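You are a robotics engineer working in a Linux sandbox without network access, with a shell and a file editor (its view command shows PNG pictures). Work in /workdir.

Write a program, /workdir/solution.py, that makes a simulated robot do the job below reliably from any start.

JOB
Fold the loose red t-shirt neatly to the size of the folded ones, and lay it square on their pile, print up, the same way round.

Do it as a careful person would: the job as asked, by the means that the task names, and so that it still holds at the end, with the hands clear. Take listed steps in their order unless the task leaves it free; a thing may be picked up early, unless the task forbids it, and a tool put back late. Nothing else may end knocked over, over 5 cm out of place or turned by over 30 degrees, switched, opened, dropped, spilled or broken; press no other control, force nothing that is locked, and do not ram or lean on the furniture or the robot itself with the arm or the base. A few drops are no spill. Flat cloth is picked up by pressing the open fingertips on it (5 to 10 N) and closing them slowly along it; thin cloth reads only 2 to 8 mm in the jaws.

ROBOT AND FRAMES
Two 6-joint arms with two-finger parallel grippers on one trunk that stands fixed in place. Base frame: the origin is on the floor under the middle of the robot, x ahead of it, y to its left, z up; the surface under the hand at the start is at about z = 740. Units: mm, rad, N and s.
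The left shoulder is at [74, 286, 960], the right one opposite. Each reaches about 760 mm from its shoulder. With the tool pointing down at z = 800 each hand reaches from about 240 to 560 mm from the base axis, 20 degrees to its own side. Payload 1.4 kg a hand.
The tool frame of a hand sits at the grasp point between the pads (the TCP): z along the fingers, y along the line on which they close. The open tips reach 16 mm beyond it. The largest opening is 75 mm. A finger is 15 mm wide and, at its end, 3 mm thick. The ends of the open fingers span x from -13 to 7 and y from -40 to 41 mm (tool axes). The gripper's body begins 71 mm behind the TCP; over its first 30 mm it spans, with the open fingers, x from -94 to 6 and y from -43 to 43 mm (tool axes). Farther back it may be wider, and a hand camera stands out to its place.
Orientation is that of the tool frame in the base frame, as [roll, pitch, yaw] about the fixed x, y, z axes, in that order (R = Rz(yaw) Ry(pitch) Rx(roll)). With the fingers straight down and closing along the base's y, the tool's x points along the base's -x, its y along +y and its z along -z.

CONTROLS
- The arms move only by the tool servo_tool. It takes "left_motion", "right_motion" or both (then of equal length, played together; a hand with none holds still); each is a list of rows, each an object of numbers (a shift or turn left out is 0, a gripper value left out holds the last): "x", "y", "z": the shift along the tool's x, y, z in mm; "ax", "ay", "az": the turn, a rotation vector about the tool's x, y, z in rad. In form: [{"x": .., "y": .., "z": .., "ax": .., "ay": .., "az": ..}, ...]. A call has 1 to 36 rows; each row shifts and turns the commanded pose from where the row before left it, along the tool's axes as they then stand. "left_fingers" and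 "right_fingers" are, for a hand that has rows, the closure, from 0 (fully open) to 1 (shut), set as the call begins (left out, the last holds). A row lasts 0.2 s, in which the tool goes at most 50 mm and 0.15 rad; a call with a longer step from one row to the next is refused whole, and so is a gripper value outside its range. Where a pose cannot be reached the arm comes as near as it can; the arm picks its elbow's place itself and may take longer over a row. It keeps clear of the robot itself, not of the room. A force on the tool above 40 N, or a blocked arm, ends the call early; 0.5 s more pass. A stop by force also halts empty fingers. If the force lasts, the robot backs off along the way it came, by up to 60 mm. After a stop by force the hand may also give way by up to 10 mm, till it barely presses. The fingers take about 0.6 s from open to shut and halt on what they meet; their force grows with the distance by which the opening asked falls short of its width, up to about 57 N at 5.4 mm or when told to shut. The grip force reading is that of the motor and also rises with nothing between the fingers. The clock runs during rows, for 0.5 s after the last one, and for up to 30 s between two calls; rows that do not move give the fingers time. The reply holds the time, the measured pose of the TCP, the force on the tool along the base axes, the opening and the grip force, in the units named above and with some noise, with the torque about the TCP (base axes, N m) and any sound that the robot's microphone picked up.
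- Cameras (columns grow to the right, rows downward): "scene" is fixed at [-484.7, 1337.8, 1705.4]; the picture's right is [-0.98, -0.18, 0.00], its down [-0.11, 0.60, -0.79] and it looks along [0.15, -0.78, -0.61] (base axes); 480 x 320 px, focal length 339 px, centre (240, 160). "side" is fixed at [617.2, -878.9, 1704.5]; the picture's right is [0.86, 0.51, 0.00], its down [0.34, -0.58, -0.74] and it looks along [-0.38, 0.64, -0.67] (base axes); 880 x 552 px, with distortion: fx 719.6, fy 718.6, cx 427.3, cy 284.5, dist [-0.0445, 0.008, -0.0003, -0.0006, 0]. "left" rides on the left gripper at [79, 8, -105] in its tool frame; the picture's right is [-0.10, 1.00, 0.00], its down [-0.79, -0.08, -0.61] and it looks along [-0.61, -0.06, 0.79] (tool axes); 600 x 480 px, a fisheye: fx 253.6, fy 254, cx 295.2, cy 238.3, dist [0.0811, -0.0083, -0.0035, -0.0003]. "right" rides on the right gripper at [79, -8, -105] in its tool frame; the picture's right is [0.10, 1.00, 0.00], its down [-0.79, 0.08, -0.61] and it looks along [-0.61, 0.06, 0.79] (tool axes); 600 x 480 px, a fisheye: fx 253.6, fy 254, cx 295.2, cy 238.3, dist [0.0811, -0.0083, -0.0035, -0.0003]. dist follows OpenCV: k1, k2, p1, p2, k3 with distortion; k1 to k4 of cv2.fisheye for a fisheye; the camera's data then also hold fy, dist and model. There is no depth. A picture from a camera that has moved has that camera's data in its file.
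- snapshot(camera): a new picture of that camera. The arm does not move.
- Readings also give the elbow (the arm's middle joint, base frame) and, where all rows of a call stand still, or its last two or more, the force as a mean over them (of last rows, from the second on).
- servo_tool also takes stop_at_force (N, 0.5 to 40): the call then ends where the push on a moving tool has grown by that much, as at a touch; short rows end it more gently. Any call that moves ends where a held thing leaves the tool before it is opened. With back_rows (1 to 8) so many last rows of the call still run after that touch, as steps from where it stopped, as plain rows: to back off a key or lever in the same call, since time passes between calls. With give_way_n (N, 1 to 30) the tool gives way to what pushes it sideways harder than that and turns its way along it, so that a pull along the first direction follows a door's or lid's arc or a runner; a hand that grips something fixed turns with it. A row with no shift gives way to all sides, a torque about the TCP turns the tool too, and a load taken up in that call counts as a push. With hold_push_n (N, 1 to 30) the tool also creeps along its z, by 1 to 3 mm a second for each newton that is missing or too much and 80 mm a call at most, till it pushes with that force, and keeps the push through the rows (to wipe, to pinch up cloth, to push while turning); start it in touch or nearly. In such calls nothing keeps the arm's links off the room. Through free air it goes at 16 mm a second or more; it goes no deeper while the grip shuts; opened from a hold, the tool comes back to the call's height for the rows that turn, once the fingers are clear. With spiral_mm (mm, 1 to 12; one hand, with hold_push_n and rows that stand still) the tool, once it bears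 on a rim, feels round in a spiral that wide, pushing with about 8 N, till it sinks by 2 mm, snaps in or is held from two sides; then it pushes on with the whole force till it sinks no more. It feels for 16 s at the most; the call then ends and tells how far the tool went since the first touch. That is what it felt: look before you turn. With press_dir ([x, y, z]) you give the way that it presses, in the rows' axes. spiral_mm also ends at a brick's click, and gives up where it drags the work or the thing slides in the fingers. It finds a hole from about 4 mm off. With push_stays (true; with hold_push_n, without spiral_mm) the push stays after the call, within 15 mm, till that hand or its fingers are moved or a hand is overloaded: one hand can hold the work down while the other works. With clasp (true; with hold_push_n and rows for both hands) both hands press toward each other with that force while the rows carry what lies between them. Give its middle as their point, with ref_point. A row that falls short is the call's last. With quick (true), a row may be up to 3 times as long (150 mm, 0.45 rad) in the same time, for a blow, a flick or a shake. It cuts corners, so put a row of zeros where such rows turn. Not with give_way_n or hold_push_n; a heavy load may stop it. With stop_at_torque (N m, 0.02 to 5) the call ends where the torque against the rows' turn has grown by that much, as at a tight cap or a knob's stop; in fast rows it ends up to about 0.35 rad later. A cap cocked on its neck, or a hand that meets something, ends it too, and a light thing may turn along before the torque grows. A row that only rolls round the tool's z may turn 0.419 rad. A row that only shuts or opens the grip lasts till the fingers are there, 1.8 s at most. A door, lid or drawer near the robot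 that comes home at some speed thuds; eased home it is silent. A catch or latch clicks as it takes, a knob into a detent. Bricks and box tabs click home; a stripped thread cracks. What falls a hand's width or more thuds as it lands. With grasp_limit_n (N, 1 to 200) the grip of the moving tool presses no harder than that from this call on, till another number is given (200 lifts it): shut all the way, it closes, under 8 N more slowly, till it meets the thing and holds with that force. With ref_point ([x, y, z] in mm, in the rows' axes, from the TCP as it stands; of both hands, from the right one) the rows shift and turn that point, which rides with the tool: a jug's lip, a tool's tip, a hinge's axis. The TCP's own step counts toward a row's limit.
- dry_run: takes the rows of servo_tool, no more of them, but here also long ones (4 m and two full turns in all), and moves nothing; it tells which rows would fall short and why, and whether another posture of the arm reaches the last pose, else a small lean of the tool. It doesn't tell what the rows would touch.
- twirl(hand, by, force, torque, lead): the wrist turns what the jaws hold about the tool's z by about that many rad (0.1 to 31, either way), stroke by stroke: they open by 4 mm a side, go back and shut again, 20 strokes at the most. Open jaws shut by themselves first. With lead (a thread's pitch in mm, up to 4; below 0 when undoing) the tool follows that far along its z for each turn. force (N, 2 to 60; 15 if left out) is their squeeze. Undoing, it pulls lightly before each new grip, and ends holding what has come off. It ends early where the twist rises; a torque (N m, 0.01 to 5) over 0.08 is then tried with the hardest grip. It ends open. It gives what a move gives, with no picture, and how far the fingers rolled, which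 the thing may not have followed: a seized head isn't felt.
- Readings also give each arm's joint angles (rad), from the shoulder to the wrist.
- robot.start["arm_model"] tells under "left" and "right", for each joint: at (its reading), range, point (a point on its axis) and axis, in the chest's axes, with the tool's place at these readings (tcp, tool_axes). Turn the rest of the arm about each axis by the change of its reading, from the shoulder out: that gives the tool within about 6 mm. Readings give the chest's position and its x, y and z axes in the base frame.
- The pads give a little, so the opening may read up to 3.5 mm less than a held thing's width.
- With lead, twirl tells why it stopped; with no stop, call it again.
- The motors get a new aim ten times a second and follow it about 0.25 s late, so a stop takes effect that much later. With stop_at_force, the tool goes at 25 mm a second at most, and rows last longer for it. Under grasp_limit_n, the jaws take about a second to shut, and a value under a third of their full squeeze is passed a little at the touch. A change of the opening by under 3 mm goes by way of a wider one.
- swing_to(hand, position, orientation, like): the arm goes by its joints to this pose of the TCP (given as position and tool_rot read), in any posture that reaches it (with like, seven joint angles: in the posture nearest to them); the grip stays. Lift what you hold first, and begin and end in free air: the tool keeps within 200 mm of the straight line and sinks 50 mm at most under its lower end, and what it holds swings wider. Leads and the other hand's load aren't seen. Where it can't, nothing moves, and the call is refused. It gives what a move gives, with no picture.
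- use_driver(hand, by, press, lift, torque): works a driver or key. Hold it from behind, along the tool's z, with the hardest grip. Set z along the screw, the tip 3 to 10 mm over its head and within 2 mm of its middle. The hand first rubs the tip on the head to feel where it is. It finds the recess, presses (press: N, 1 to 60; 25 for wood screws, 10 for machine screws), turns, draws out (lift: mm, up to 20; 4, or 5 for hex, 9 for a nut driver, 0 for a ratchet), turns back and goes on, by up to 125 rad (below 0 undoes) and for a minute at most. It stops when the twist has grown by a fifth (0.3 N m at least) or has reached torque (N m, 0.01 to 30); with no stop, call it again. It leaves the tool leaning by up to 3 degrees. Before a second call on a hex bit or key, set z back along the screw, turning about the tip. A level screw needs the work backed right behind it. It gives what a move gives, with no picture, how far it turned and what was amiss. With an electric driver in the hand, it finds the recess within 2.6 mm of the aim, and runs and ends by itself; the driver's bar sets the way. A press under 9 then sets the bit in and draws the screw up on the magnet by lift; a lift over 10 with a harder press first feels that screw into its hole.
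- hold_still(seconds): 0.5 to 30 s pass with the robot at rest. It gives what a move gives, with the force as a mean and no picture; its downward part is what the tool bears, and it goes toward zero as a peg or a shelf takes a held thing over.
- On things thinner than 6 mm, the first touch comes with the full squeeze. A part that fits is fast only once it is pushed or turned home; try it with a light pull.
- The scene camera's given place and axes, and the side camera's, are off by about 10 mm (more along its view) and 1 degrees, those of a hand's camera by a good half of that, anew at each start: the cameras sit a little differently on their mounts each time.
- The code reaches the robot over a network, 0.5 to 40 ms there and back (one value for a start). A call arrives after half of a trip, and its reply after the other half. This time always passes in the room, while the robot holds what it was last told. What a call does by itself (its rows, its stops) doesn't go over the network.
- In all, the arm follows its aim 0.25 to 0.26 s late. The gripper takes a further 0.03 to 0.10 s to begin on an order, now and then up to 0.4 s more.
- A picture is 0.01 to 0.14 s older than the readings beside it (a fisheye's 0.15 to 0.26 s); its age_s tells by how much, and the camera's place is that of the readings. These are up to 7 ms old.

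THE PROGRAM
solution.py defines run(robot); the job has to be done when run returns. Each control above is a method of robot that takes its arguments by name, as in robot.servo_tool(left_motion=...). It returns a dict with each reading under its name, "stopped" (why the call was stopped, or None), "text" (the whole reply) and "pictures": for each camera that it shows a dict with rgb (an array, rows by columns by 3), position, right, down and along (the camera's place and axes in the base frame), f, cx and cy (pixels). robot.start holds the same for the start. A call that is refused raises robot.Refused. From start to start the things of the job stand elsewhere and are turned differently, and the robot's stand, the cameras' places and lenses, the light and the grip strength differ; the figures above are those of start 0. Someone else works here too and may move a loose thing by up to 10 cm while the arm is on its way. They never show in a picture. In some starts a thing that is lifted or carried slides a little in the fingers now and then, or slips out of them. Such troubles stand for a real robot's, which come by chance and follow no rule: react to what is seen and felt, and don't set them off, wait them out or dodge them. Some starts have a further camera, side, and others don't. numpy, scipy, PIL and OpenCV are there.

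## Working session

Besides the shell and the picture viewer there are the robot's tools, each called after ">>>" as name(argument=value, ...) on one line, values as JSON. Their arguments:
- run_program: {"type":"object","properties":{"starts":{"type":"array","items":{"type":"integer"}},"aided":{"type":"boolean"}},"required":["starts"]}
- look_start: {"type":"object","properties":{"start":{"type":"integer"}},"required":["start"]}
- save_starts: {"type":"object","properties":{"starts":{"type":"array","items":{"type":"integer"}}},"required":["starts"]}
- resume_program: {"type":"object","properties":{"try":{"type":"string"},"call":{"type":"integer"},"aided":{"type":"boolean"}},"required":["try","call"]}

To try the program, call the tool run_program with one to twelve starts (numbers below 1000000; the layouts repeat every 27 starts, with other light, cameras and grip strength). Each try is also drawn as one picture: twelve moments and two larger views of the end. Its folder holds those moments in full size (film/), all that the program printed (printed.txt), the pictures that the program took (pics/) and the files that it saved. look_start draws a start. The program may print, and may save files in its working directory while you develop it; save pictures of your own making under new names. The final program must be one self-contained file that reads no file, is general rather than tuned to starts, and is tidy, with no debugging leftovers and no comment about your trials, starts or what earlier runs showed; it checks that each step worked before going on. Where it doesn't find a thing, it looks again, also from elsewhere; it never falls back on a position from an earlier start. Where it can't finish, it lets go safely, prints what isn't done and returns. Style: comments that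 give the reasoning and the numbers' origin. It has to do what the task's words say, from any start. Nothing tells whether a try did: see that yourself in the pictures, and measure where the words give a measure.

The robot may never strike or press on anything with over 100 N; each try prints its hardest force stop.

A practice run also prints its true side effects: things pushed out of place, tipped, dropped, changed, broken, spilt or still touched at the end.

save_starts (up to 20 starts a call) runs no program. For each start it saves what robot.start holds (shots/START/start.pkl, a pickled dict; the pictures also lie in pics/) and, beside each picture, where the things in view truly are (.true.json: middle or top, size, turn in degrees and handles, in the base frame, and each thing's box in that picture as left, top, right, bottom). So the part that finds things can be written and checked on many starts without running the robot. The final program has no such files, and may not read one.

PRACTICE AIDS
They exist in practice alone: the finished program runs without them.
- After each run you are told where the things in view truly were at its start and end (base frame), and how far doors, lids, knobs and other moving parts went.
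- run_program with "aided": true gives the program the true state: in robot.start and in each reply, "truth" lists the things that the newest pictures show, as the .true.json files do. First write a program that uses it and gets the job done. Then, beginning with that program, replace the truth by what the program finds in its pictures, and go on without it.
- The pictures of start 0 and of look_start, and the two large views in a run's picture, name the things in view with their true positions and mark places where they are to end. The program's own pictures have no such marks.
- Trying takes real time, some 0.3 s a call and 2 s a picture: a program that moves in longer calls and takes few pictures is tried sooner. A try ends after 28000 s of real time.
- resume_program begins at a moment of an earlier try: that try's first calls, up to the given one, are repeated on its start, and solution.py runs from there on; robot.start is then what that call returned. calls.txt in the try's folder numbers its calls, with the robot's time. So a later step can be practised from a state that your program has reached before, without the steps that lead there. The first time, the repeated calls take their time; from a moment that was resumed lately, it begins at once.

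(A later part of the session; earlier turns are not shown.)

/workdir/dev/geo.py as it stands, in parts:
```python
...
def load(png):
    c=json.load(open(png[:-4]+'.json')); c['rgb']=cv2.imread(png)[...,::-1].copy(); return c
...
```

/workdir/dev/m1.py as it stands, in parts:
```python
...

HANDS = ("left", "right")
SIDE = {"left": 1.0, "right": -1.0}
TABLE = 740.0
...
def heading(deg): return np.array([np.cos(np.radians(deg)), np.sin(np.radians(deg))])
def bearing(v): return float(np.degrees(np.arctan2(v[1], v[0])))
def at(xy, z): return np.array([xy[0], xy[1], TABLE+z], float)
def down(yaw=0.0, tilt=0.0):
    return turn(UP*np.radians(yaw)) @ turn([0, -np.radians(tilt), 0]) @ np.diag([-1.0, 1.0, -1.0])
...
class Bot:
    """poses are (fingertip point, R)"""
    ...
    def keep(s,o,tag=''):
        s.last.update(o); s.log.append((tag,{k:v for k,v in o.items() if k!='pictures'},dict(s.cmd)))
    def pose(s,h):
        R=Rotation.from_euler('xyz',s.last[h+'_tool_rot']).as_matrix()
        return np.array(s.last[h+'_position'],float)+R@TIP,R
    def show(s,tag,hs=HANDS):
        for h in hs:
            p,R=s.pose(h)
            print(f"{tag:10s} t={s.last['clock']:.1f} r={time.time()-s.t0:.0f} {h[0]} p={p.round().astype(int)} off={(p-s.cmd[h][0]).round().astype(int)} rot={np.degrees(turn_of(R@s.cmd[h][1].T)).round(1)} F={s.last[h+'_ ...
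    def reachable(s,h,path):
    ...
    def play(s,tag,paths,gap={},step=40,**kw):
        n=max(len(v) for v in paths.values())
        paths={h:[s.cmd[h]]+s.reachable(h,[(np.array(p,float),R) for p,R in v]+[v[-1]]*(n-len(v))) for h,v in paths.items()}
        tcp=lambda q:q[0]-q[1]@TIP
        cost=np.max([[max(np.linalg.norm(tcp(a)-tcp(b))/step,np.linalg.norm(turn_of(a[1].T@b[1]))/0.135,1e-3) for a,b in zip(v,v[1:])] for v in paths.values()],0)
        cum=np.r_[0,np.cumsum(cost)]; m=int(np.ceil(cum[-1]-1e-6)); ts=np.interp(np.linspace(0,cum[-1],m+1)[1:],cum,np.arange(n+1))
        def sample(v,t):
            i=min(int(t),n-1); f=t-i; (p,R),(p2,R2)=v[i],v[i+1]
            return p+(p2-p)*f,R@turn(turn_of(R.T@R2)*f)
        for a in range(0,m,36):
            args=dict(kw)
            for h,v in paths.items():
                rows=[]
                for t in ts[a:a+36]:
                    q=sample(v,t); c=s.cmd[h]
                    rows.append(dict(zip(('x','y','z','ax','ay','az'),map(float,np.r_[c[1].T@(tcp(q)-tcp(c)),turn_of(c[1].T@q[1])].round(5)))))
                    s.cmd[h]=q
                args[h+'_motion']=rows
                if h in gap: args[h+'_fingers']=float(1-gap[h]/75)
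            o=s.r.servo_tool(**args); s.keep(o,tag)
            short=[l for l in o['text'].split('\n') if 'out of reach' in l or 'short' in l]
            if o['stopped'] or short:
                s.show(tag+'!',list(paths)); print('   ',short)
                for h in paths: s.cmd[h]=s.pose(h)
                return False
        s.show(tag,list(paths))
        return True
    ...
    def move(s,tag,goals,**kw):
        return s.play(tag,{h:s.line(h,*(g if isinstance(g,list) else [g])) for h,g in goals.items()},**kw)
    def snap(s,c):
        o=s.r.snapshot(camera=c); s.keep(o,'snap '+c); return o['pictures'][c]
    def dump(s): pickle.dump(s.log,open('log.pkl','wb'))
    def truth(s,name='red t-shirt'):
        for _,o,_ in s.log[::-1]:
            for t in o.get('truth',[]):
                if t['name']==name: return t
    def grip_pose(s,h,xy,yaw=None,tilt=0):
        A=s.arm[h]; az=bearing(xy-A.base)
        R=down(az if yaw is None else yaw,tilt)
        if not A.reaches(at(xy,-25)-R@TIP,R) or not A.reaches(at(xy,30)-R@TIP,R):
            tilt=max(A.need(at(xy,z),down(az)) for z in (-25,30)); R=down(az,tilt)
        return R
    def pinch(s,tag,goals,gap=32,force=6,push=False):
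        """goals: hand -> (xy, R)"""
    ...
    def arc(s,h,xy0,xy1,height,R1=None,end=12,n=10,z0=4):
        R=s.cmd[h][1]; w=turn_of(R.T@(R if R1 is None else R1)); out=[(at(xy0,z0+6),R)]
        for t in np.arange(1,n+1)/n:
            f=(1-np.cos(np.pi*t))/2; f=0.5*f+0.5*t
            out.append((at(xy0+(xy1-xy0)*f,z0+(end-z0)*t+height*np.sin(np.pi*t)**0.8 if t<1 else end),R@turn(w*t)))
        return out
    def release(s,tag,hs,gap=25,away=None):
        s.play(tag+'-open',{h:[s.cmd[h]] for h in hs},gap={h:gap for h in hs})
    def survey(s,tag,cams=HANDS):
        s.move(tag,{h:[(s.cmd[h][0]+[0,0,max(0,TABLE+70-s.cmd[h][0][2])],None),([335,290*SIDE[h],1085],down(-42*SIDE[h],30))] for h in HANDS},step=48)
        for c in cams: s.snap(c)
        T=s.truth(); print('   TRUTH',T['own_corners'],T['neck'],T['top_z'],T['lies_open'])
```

```bash
cd /workdir/dev; cat > lay.py <<'E'
import json,glob,numpy as np,pickle,os
T0=json.load(open('/workdir/shots/0/pics/000_side.true.json'))['things'][0]
A0=np.radians(13.0); O0=np.array([601,24.])
def shirtpose(T):
    a=np.array(T0['own_corners']+[T0['neck']])[:,:2]; b=np.array(T['own_corners']+[T['neck']])[:,:2]
    za=(a-a.mean(0))@[1,1j]; zb=(b-b.mean(0))@[1,1j]; d=np.angle((zb*za.conj()).sum())
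    o=(O0-a.mean(0))@[1,1j]*np.exp(1j*d)+b.mean(0)@[1,1j]
    return np.array([o.real,o.imag]),A0+d
if __name__=='__main__':
  for s in range(27):
    th={}
    for f in glob.glob(f'/workdir/shots/{s}/pics/*.true.json'):
        for t in json.load(open(f))['things']:
            k=t['name']+(str(t['centre'][2]>760) if 'folded' in t['name'] else ''); th[k]=t
    T=th['red t-shirt']; o,a=shirtpose(T); eu=np.array([np.cos(a),np.sin(a)]); ev=np.array([-eu[1],eu[0]])
    W=lambda u,v:(o+u*eu+v*ev).round().astype(int)
    P=th.get('folded red t-shirtTrue',{}); G=th.get('red tape gun',{})
    print(s,'neck',W(0,0),round(np.degrees(a)),'Lhem',W(-420,170),'Rhem',W(-420,-170),'cuffL',W(-152,92),W(-126,216),'pile',P.get('centre',[0,0])[:2],P.get('yaw'),'gun',G.get('centre',[0,0])[:2],'side' if os.path.exists(f'/workdir/shots/{s}/pics/000_side.png') else '')
E
python3 lay.py
```

```text
0 neck [601  24] 13 Lhem [154  95] Rhem [ 230 -236] cuffL [432  79] [430 206] pile [400.0, -462.0] -73.0 gun [355.0, 385.0] side
1 neck [672  46] 2 Lhem [246 202] Rhem [ 258 -138] cuffL [517 133] [539 258] pile [442.0, -420.0] -97.0 gun [406.0, 435.0] side
2 neck [ 650 -153] -25 Lhem [341 179] Rhem [ 197 -129] cuffL [551  -5] [627  96] pile [389.0, -515.0] -81.0 gun [406.0, 335.0] side
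3 neck [647   0] -29 Lhem [361 352] Rhem [197  54] cuffL [558 154] [641 250] pile [434.0, -334.0] -98.0 gun [406.0, 485.0] side
4 neck [649  78] -17 Lhem [298 364] Rhem [198  40] cuffL [531 211] [593 322] pile [390.0, -307.0] -80.0 gun [405.0, 535.0] side
5 neck [691  38] -6 Lhem [293 254] Rhem [255 -84] cuffL [551 147] [591 267] pile [459.0, -414.0] -74.0 gun [0, 0] side
6 neck [590 -37] -7 Lhem [194 182] Rhem [ 153 -155] cuffL [451  73] [491 193] pile [350.0, -386.0] -93.0 gun [406.0, 435.0] side
7 neck [566 -78] -17 Lhem [213 205] Rhem [ 115 -121] cuffL [447  54] [508 165] pile [399.0, -470.0] -94.0 gun [356.0, 385.0] side
8 neck [624 140] -6 Lhem [223 350] Rhem [189  12] cuffL [482 246] [520 367] pile [364.0, -326.0] -91.0 gun [405.0, 535.0] side
9 neck [591  68] 0 Lhem [171 238] Rhem [ 171 -102] cuffL [439 160] [465 284] pile [426.0, -397.0] -85.0 gun [356.0, 435.0] side
10 neck [700 -25] 4 Lhem [269 113] Rhem [ 294 -226] cuffL [542  55] [558 181] pile [394.0, -468.0] -80.0 gun [406.0, 385.0] side
11 neck [722  11] -17 Lhem [373 299] Rhem [271 -25] cuffL [605 145] [667 255] pile [0, 0] None gun [455.0, 486.0] side
12 neck [ 611 -126] -26 Lhem [307 211] Rhem [159 -95] cuffL [514  23] [592 124] pile [317.0, -488.0] -91.0 gun [356.0, 335.0] side
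13 neck [621 103] 6 Lhem [186 228] Rhem [ 222 -111] cuffL [461 178] [473 304] pile [338.0, -342.0] -90.0 gun [356.0, 485.0] side
14 neck [631  94] 13 Lhem [184 166] Rhem [ 260 -166] cuffL [463 149] [460 276] pile [396.0, -399.0] -95.0 gun [356.0, 435.0] side
15 neck [629  55] 4 Lhem [198 193] Rhem [ 223 -146] cuffL [471 135] [488 261] pile [362.0, -412.0] -84.0 gun [406.0, 435.0] side
16 neck [678  95] -19 Lhem [334 390] Rhem [225  68] cuffL [563 231] [627 340] pile [427.0, -305.0] -96.0 gun [405.0, 535.0] side
17 neck [621  -5] -22 Lhem [294 309] Rhem [168  -7] cuffL [514 137] [584 243] pile [432.0, -341.0] -102.0 gun [356.0, 485.0] side
18 neck [656  71] 12 Lhem [209 150] Rhem [ 280 -183] cuffL [488 129] [487 256] pile [478.0, -382.0] -98.0 gun [405.0, 435.0] side
19 neck [660  46] -20 Lhem [324 350] Rhem [207  30] cuffL [549 185] [616 292] pile [467.0, -352.0] -101.0 gun [406.0, 485.0] side
20 neck [645  42] -6 Lhem [244 253] Rhem [210 -86] cuffL [503 148] [541 269] pile [513.0, -401.0] -90.0 gun [405.0, 435.0] side
21 neck [601  62] -6 Lhem [201 274] Rhem [166 -64] cuffL [459 169] [498 290] pile [362.0, -294.0] -78.0 gun [405.0, 535.0] side
22 neck [603  75] -9 Lhem [216 310] Rhem [161 -25] cuffL [468 191] [513 309] pile [425.0, -365.0] -74.0 gun [406.0, 485.0] side
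23 neck [ 769 -117] -8 Lhem [377 111] Rhem [ 329 -226] cuffL [631  -4] [675 115] pile [412.0, -532.0] -85.0 gun [456.0, 335.0] side
24 neck [644  77] -7 Lhem [248 297] Rhem [207 -41] cuffL [505 187] [545 307] pile [444.0, -360.0] -74.0 gun [455.0, 486.0] side
25 neck [695  86] -2 Lhem [281 269] Rhem [270 -71] cuffL [546 182] [576 306] pile [441.0, -385.0] -90.0 gun [456.0, 485.0] side
26 neck [629  97] -20 Lhem [291 399] Rhem [176  79] cuffL [517 235] [583 343] pile [405.0, -317.0] -85.0 gun [0, 0] side
```

```bash
cd /workdir/dev; cat > aid.py <<'E'
DISORDER=np.array([[177,99],[415,-131],[579,-242],[469,28],[601,24.]])
class Frame:
    def __init__(s,o,a,flip=1):
        s.o=np.array(o,float); s.a=a; s.eu=heading(a); s.ev=flip*heading(a+90); s.flip=flip
    def __call__(s,u,v): return s.o+u*s.eu+v*s.ev
    def inv(s,p): d=np.array(p)[:2]-s.o; return np.array([d@s.eu,d@s.ev]).round()
def procrustes(a,b):
    za=(a-a.mean(0))@[1,1j]; zb=(b-b.mean(0))@[1,1j]; d=np.angle((zb*za.conj()).sum())
    return d,a.mean(0),b.mean(0)
def start_frame(T):
    d,ma,mb=procrustes(DISORDER,np.array(T['own_corners']+[T['neck']])[:,:2])
    o=(np.array([601,24.])-ma)@[1,1j]*np.exp(1j*d)+mb@[1,1j]
    return Frame([o.real,o.imag],13+np.degrees(d))
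NECKS={0:(601,24),1:(672,46),2:(650,-153),3:(647,0),4:(649,78),5:(691,38),6:(590,-37),7:(566,-78),8:(624,140),9:(591,68),10:(700,-25),11:(722,11),12:(611,-126),13:(621,103),14:(631,94),15:(629,55),16:(678,95),17:(621,-5),18:(656,71),19:(660,46),20:(645,42),21:(601,62),22:(603,75),23:(769,-117),24:(644,77),25:(695,86),26:(629,97)}
def layout(T): return min(NECKS,key=lambda k:np.hypot(*(np.array(NECKS[k])-T['neck'][:2])))
def pile_of(b):
    best=None
    for _,o,_ in b.log:
        for t in o.get('truth',[]):
            if 'folded' in t['name'] and t['centre'][2]>760: best=t
    return best
E
cat > e3.py <<'E'
VAR={0:dict(same=1,half='hem',carry='fold',gap=30),
     6:dict(same=1,half='collar',carry='fold',gap=30),
     7:dict(same=0,half='hem',carry='open',gap=30),
     15:dict(same=0,half='collar',carry='fold',gap=30),
     1:dict(same=1,half='hem',carry='open',gap=22),
     5:dict(same=1,half='collar',carry='side',gap=22),
     10:dict(same=0,half='hem',carry='fold',gap=40),
     20:dict(same=1,half='collar',carry='open',gap=40)}
def near_pose(b,h,xy,yaw):
    tilt=-np.clip((270-xy[0])/4,0,25)
    return b.grip_pose(h,xy,yaw,tilt)
def retreat(b,h,tag='up'):
    p,R=b.cmd[h]
    return [(p-45*R[:,2],None),(np.array([p[0]-40 if p[0]>400 else max(p[0],260),p[1]+SIDE[h]*150,TABLE+130]),down(-15*SIDE[h],15))]
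def run(robot):
    b=Bot(robot); T=b.truth(); k=layout(T); V=VAR.get(k,VAR[0]); print('layout',k,V); G=V['gap']
    try:
        W=start_frame(T)
        b.survey('s0')
        # sleeve
        p=W(-152,92); b.pinch('cuff',{'left':(p,b.grip_pose('left',p,W.a+10))},gap=G)
        b.play('unfold',{'left':b.arc('left',p,W(-124,224),55)},step=30)
        b.release('cuff',['left'],G)
        b.move('up',{'left':(b.cmd['left'][0]+[0,0,70],None)})
        pl=W(-400,150); pr=W(-246,-102)
        b.pinch('hem',{'left':(pl,near_pose(b,'left',pl,np.clip(W.a,-20,10))),'right':(pr,b.grip_pose('right',pr,W.a+25))},gap=G)
        y0=30; xh=225; hw=143
        b.move('lift',{h:(b.cmd[h][0]+[10 if h=='left' else -20,0,70],None) for h in HANDS},step=30)
        b.move('hang',{h:[(at([270,y0+hw*SIDE[h]],190),down(-10*SIDE[h],5)),(at([xh+15,y0+hw*SIDE[h]],435),down(-10*SIDE[h],35))] for h in HANDS},step=40)
        b.snap('side')
        b.move('lay',{h:[(at([xh+70,y0+hw*SIDE[h]],385),None),(at([xh+270,y0+hw*SIDE[h]],175),None),(at([xh+405,y0+hw*SIDE[h]],22),down(-12*SIDE[h],34))] for h in HANDS},step=35)
        b.snap('side')
        if V['same']:
            for h in HANDS:
                p=b.cmd[h][0][:2]; b.play('corner',{h:b.arc(h,p,np.array([p[0],y0+38*SIDE[h]]),45,z0=18,end=14)},step=25)
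                b.release('corner',[h],G); b.move('up',{h:retreat(b,h)})
        else:
            b.release('hem',HANDS,G); b.move('up',{h:retreat(b,h) for h in HANDS})
        b.survey('s1')
        T=b.truth(); oc=np.array(T['own_corners'])[:,:2]; neck=np.array(T['neck'][:2])
        W=Frame(neck,bearing(neck-(oc[0]+oc[1])/2),-1); print('frame',W.o,W.a,[W.inv(c) for c in oc])
        g={}
        for h in HANDS:
            p=W(-122,214*SIDE[h]); g[h]=(p,near_pose(b,h,p,25*SIDE[h]))
        b.pinch('sleeves',g,gap=G)
        for h in HANDS:
            b.play('sleeve',{h:b.arc(h,g[h][0],W(-122,-22*SIDE[h]),100,R1=down(-20*SIDE[h],0),end=18)},step=30)
            b.release('sleeve',[h],G); b.move('up',{h:retreat(b,h)})
        if not V['same']:
            b.survey('s2a')
            oc=np.array(b.truth()['own_corners'])[:,:2]
            g={}
            for i,h in enumerate(HANDS):
                uv=W.inv(oc[i]); p=W(uv[0]+22,uv[1]-18*SIDE[h]); g[h]=(p,b.grip_pose(h,p))
            b.pinch('corners',g,gap=G)
            for h in HANDS:
                b.play('corner',{h:b.arc(h,g[h][0],W(W.inv(g[h][0])[0],38*SIDE[h]),50,end=14)},step=25)
                b.release('corner',[h],G); b.move('up',{h:retreat(b,h)})
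        b.survey('s2')
        T=b.truth(); oc=np.array(T['own_corners'])[:,:2]; neck=np.array(T['neck'][:2])
        W=Frame(neck,bearing(neck-(oc[0]+oc[1])/2),-1); print('frame',W.o,W.a,[W.inv(c) for c in oc])
        if V['half']=='hem':
            g={h:(W(-398,68*SIDE[h]),down(-12*SIDE[h],36)) for h in HANDS}; to=-36; R1={h:down(-5*SIDE[h],0) for h in HANDS}
        else:
            g={h:(W(-24,68*SIDE[h]),down(-5*SIDE[h],-10)) for h in HANDS}; to=-412; R1={h:down(-12*SIDE[h],36) for h in HANDS}
        b.pinch('half',g,gap=G)
        b.play('halve',{h:b.arc(h,g[h][0],W(to,68*SIDE[h]),160,R1=R1[h],end=24,n=14) for h in HANDS},step=30)
        b.snap('side')
        b.release('half',HANDS,G); b.move('up',{h:retreat(b,h) for h in HANDS})
        b.survey('s3')
        b.move('pile',{'right':([330,-330,1050],down(-35,20))}); b.snap('right')
        P=pile_of(b); Q=Frame(P['centre'][:2],P['yaw']+90); print('pile',Q.o,Q.a)
        h='right'; c=V['carry']; hem=V['half']=='hem'
        if c=='side':
            p=W(-320,-76); R=b.grip_pose(h,p)
        elif c=='fold':
            p=W(-192 if hem else -232,0); R=b.grip_pose(h,p,W.a-180)
        else:
            p=W(-36 if hem else -405,0); R=near_pose(b,h,p,W.a-180) if hem else b.grip_pose(h,p)
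        b.pinch('packet',{h:(p,R)},gap=60,force=4)
        b.move('lift',{h:(b.cmd[h][0]+[0,0,80],None)},step=25); b.snap('side'); b.snap('left')
        if c=='side':
            b.move('carry',{h:[(at(p+[-60,-100],150),None),(at(Q(0,-76),110),down(Q.a,10)),(at(Q(0,-76),65),None)]},step=30)
        else:
            b.move('hang',{h:(at([380,0],280),down(0,10))},step=30); b.snap('side'); b.snap('left')
            s=1 if c=='open' else -1
            b.move('carry',{h:(at(Q(-s*105,0),275),down(Q.a,10))},step=30); b.snap('side')
            b.move('put',{h:[(at(Q(-s*75,0),235),None),(at(Q(s*95,0),70),None)]},step=25)
        b.snap('side')
        b.release('put',[h],50); b.move('up',{h:(b.cmd[h][0]+[0,0,70],None)})
        b.move('pile',{'right':([330,-330,1050],down(-35,20))}); b.snap('right'); b.snap('side')
        print(b.truth())
    finally: b.dump()
E
cat m1.py aid.py e3.py > ../solution.py
# a stand-in robot, to catch plain coding errors before a slow run
cat > fake.py <<'E'
import pickle,sys,numpy as np,json,glob,importlib.util,os
from scipy.spatial.transform import Rotation as Rot
class Fake:
    Refused=Exception
    def __init__(s,k):
        s.start=pickle.load(open(f'/workdir/shots/{k}/start.pkl','rb')); th=[]
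        for f in glob.glob(f'/workdir/shots/{k}/pics/*.true.json'): th+=json.load(open(f))['things']
        s.start['truth']=th; s.t=0
        s.p={h:[np.array(s.start[h+'_position'],float),Rot.from_euler('xyz',s.start[h+'_tool_rot']).as_matrix()] for h in('left','right')}
    def rep(s):
        o={k:v for k,v in s.start.items() if k!='pictures'}; o['stopped']=None; o['text']=''; o['clock']=s.t
        for h,(p,R) in s.p.items(): o[h+'_position']=list(p); o[h+'_tool_rot']=list(Rot.from_matrix(R).as_euler('xyz')); o[h+'_finger_gap']=3.0
        return o
    def servo_tool(s,**a):
        n=set()
        for h in s.p:
            rows=a.get(h+'_motion')
            if rows is None: continue
            n.add(len(rows)); assert 1<=len(rows)<=36
            assert 0<=a.get(h+'_fingers',0)<=1
            for r in rows:
                d=np.array([r.get(k,0) for k in 'xyz']); w=np.array([r.get(k,0) for k in('ax','ay','az')])
                assert np.linalg.norm(d)<=50 and np.linalg.norm(w)<=.15,(d,w)
                s.p[h][0]=s.p[h][0]+s.p[h][1]@d; s.p[h][1]=s.p[h][1]@Rot.from_rotvec(w).as_matrix()
        assert len(n)==1; s.t+=n.pop()*.2+.5
        return s.rep()
    def hold_still(s,seconds): s.t+=seconds; return s.rep()
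    def snapshot(s,camera): return dict(pictures={camera:s.start['pictures'].get(camera)},truth=s.start['truth'])
os.chdir('/tmp'); sp=importlib.util.spec_from_file_location('sol','/workdir/solution.py'); m=importlib.util.module_from_spec(sp); sp.loader.exec_module(m)
for k in sys.argv[1:]: m.run(Fake(int(k)))
E
python3 fake.py 0 7 5 20 6 15 1 10 | cut -c1-70 | awk 'NR<75 || /layout/'
```

```text
layout 0 {'same': 1, 'half': 'hem', 'carry': 'fold', 'gap': 30}
s0         t=1.9 r=0 l p=[ 335  290 1085] off=[0 0 0] rot=[ 0. -0. -0.
s0         t=1.9 r=0 r p=[ 335 -290 1085] off=[0 0 0] rot=[ 0. -0. -0.
   TRUTH [[177.0, 99.0, 756.0], [415.0, -131.0, 749.0], [579.0, -242.0
cuff-hov   t=4.6 r=0 l p=[432  79 762] off=[0 0 0] rot=[-0. -0. -0.] F
cuff-dn    t=5.7 r=0 l p=[432  79 732] off=[0 0 0] rot=[-0. -0. -0.] F
cuff-shut  t=6.4 r=0 l p=[432  79 732] off=[0 0 0] rot=[-0. -0. -0.] F
unfold     t=8.3 r=0 l p=[430 214 752] off=[0 0 0] rot=[-0. -0. -0.] F
cuff-open  t=9.0 r=0 l p=[430 214 752] off=[0 0 0] rot=[-0. -0. -0.] F
up         t=9.9 r=0 l p=[430 214 822] off=[0 0 0] rot=[-0. -0. -0.] F
hem-hov    t=12.0 r=0 l p=[178  80 762] off=[0 0 0] rot=[-0. -0. -0.] 
hem-hov    t=12.0 r=0 r p=[ 384 -131  762] off=[0 0 0] rot=[-0. -0. -0
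hem-dn     t=12.9 r=0 l p=[178  80 738] off=[0 0 0] rot=[-0. -0. -0.] 
hem-dn     t=12.9 r=0 r p=[ 384 -131  734] off=[0 0 0] rot=[-0. -0. -0
hem-shut   t=13.6 r=0 l p=[178  80 738] off=[0 0 0] rot=[-0. -0. -0.] 
hem-shut   t=13.6 r=0 r p=[ 384 -131  734] off=[0 0 0] rot=[-0. -0. -0
lift       t=14.7 r=0 l p=[188  80 808] off=[0 0 0] rot=[-0. -0. -0.] 
lift       t=14.7 r=0 r p=[ 364 -131  804] off=[0 0 0] rot=[-0. -0. -0
hang       t=17.4 r=0 l p=[ 240  173 1175] off=[0 0 0] rot=[ 0. -0. -0
hang       t=17.4 r=0 r p=[ 240 -113 1175] off=[0 0 0] rot=[-0. -0. -0
lay        t=21.3 r=0 l p=[630 173 762] off=[0 0 0] rot=[-0. -0. -0.] 
lay        t=21.3 r=0 r p=[ 630 -113  762] off=[0 0 0] rot=[-0. -0. -0
corner     t=23.0 r=0 l p=[630  68 754] off=[0 0 0] rot=[-0. -0. -0.] 
corner-open t=23.7 r=0 l p=[630  68 754] off=[0 0 0] rot=[-0. -0. -0.]
up         t=25.4 r=0 l p=[590 218 870] off=[0 0 0] rot=[ 0. -0. -0.] 
corner     t=27.1 r=0 r p=[630  -8 754] off=[0 0 0] rot=[-0. -0. -0.] 
corner-open t=27.8 r=0 r p=[630  -8 754] off=[0 0 0] rot=[-0. -0. -0.]
up         t=29.5 r=0 r p=[ 590 -158  870] off=[0 0 0] rot=[-0. -0. -0
s1         t=31.6 r=0 l p=[ 335  290 1085] off=[0 0 0] rot=[ 0. -0. -0
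s1         t=31.6 r=0 r p=[ 335 -290 1085] off=[0 0 0] rot=[-0. -0. -0
   TRUTH [[177.0, 99.0, 756.0], [415.0, -131.0, 749.0], [579.0, -242.0
frame [601.  24.] 7.471559176592376 [array([-411., -129.]), array([-20
sleeves-hov t=34.9 r=0 l p=[ 508 -204  762] off=[0 0 0] rot=[ 0. -0. -
sleeves-hov t=34.9 r=0 r p=[452 220 762] off=[0 0 0] rot=[-0. -0. -0.]
sleeves-dn t=36.2 r=0 l p=[ 508 -204  719] off=[0 0 0] rot=[ 0. -0. -0
sleeves-dn t=36.2 r=0 r p=[452 220 720] off=[0 0 0] rot=[-0. -0. -0.] 
sleeves-shut t=36.9 r=0 l p=[ 508 -204  719] off=[0 0 0] rot=[ 0. -0. 
sleeves-shut t=36.9 r=0 r p=[452 220 720] off=[0 0 0] rot=[-0. -0. -0.
sleeve     t=39.8 r=0 l p=[477  30 758] off=[0 0 0] rot=[ 0. -0. -0.] 
sleeve-open t=40.5 r=0 l p=[477  30 758] off=[0 0 0] rot=[ 0. -0. -0.]
up         t=42.2 r=0 l p=[437 180 870] off=[0 0 0] rot=[ 0. -0. -0.] 
sleeve     t=45.1 r=0 r p=[483 -14 758] off=[0 0 0] rot=[-0. -0. -0.] 
sleeve-open t=45.8 r=0 r p=[483 -14 758] off=[0 0 0] rot=[-0. -0. -0.]
up         t=47.5 r=0 r p=[ 443 -164  870] off=[0 0 0] rot=[-0.  0. -0
s2         t=49.2 r=0 l p=[ 335  290 1085] off=[0 0 0] rot=[ 0. -0. -0
s2         t=49.2 r=0 r p=[ 335 -290 1085] off=[0 0 0] rot=[-0. -0. -0
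   TRUTH [[177.0, 99.0, 756.0], [415.0, -131.0, 749.0], [579.0, -242.0
frame [601.  24.] 7.471559176592376 [array([-411., -129.]), array([-20
half-hov   t=52.1 r=0 l p=[215 -95 762] off=[0 0 0] rot=[ 0. -0. -0.] 
half-hov   t=52.1 r=0 r p=[198  40 762] off=[0 0 0] rot=[-0. -0. -0.] 
half-dn    t=53.2 r=0 l p=[215 -95 732] off=[0 0 0] rot=[ 0. -0. -0.] 
half-dn    t=53.2 r=0 r p=[198  40 734] off=[0 0 0] rot=[-0. -0. -0.] 
half-shut  t=53.9 r=0 l p=[215 -95 732] off=[0 0 0] rot=[ 0. -0. -0.] 
half-shut  t=53.9 r=0 r p=[198  40 734] off=[0 0 0] rot=[-0. -0. -0.] 
halve      t=58.2 r=0 l p=[574 -48 764] off=[0 0 0] rot=[ 0. -0. -0.] 
halve      t=58.2 r=0 r p=[556  87 764] off=[0 0 0] rot=[-0.  0. -0.] 
half-open  t=58.9 r=0 l p=[574 -48 764] off=[0 0 0] rot=[ 0. -0. -0.] 
half-open  t=58.9 r=0 r p=[556  87 764] off=[0 0 0] rot=[-0.  0. -0.] 
up         t=60.4 r=0 l p=[534 102 870] off=[0 0 0] rot=[ 0. -0. -0.] 
up         t=60.4 r=0 r p=[516 -63 870] off=[0 0 0] rot=[-0.  0. -0.] 
s3         t=62.5 r=0 l p=[ 335  290 1085] off=[0 0 0] rot=[ 0. -0. -0
s3         t=62.5 r=0 r p=[ 335 -290 1085] off=[0 0 0] rot=[-0.  0. -0
   TRUTH [[177.0, 99.0, 756.0], [415.0, -131.0, 749.0], [579.0, -242.0
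pile       t=65.2 r=0 r p=[ 330 -330 1050] off=[0 0 0] rot=[-0.  0. -0
pile [ 400. -462.] 17.0
packet-hov t=68.1 r=0 r p=[411  -1 762] off=[0 0 0] rot=[-0. -0. -0.] 
packet-dn  t=69.0 r=0 r p=[411  -1 735] off=[0 0 0] rot=[-0. -0. -0.] 
packet-shut t=69.7 r=0 r p=[411  -1 735] off=[0 0 0] rot=[-0. -0. -0.]
lift       t=71.0 r=0 r p=[411  -1 815] off=[0 0 0] rot=[-0. -0. -0.] 
hang       t=72.9 r=0 r p=[ 380    0 1020] off=[0 0 0] rot=[-0.  0. -0
carry      t=76.4 r=0 r p=[ 500 -431 1015] off=[0 0 0] rot=[-0. -0. -0
put        t=79.3 r=0 r p=[ 309 -490  810] off=[0 0 0] rot=[-0. -0. -0
put-open   t=80.0 r=0 r p=[ 309 -490  810] off=[0 0 0] rot=[-0. -0. -0
up         t=80.9 r=0 r p=[ 309 -490  880] off=[0 0 0] rot=[-0. -0. -0
layout 7 {'same': 0, 'half': 'hem', 'carry': 'open', 'gap': 30}
layout 5 {'same': 1, 'half': 'collar', 'carry': 'side', 'gap': 22}
layout 20 {'same': 1, 'half': 'collar', 'carry': 'open', 'gap': 40}
layout 6 {'same': 1, 'half': 'collar', 'carry': 'fold', 'gap': 30}
layout 15 {'same': 0, 'half': 'collar', 'carry': 'fold', 'gap': 30}
layout 1 {'same': 1, 'half': 'hem', 'carry': 'open', 'gap': 22}
layout 10 {'same': 0, 'half': 'hem', 'carry': 'fold', 'gap': 40}
```

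```bash
cd /workdir/dev; python3 - <<'E'
s=open('m1.py').read()
s=s.replace('HANDS = ("left", "right")','''_F=[]
def note(*a):
    if not _F: _F.append(open('trace.txt','w'))
    print(*a,file=_F[0]); _F[0].flush()
HANDS = ("left", "right")''')
s=s.replace('            print(f"{tag:10s}','            note(f"{tag:10s}').replace("print('   ',short)","note('   ',short); print(tag,o['stopped'],short)").replace("print('   TRUTH'","note('   TRUTH'")
open('m1.py','w').write(s)
s=open('e3.py').read()
s=s.replace("print('frame'","note('frame'").replace("print('pile'","note('pile'").replace("print(b.truth())","note(b.truth())")
open('e3.py','w').write(s)
E
cat m1.py aid.py e3.py > ../solution.py; python3 fake.py 0 7
```

```text
layout 0 {'same': 1, 'half': 'hem', 'carry': 'fold', 'gap': 30}
layout 7 {'same': 0, 'half': 'hem', 'carry': 'open', 'gap': 30}
```

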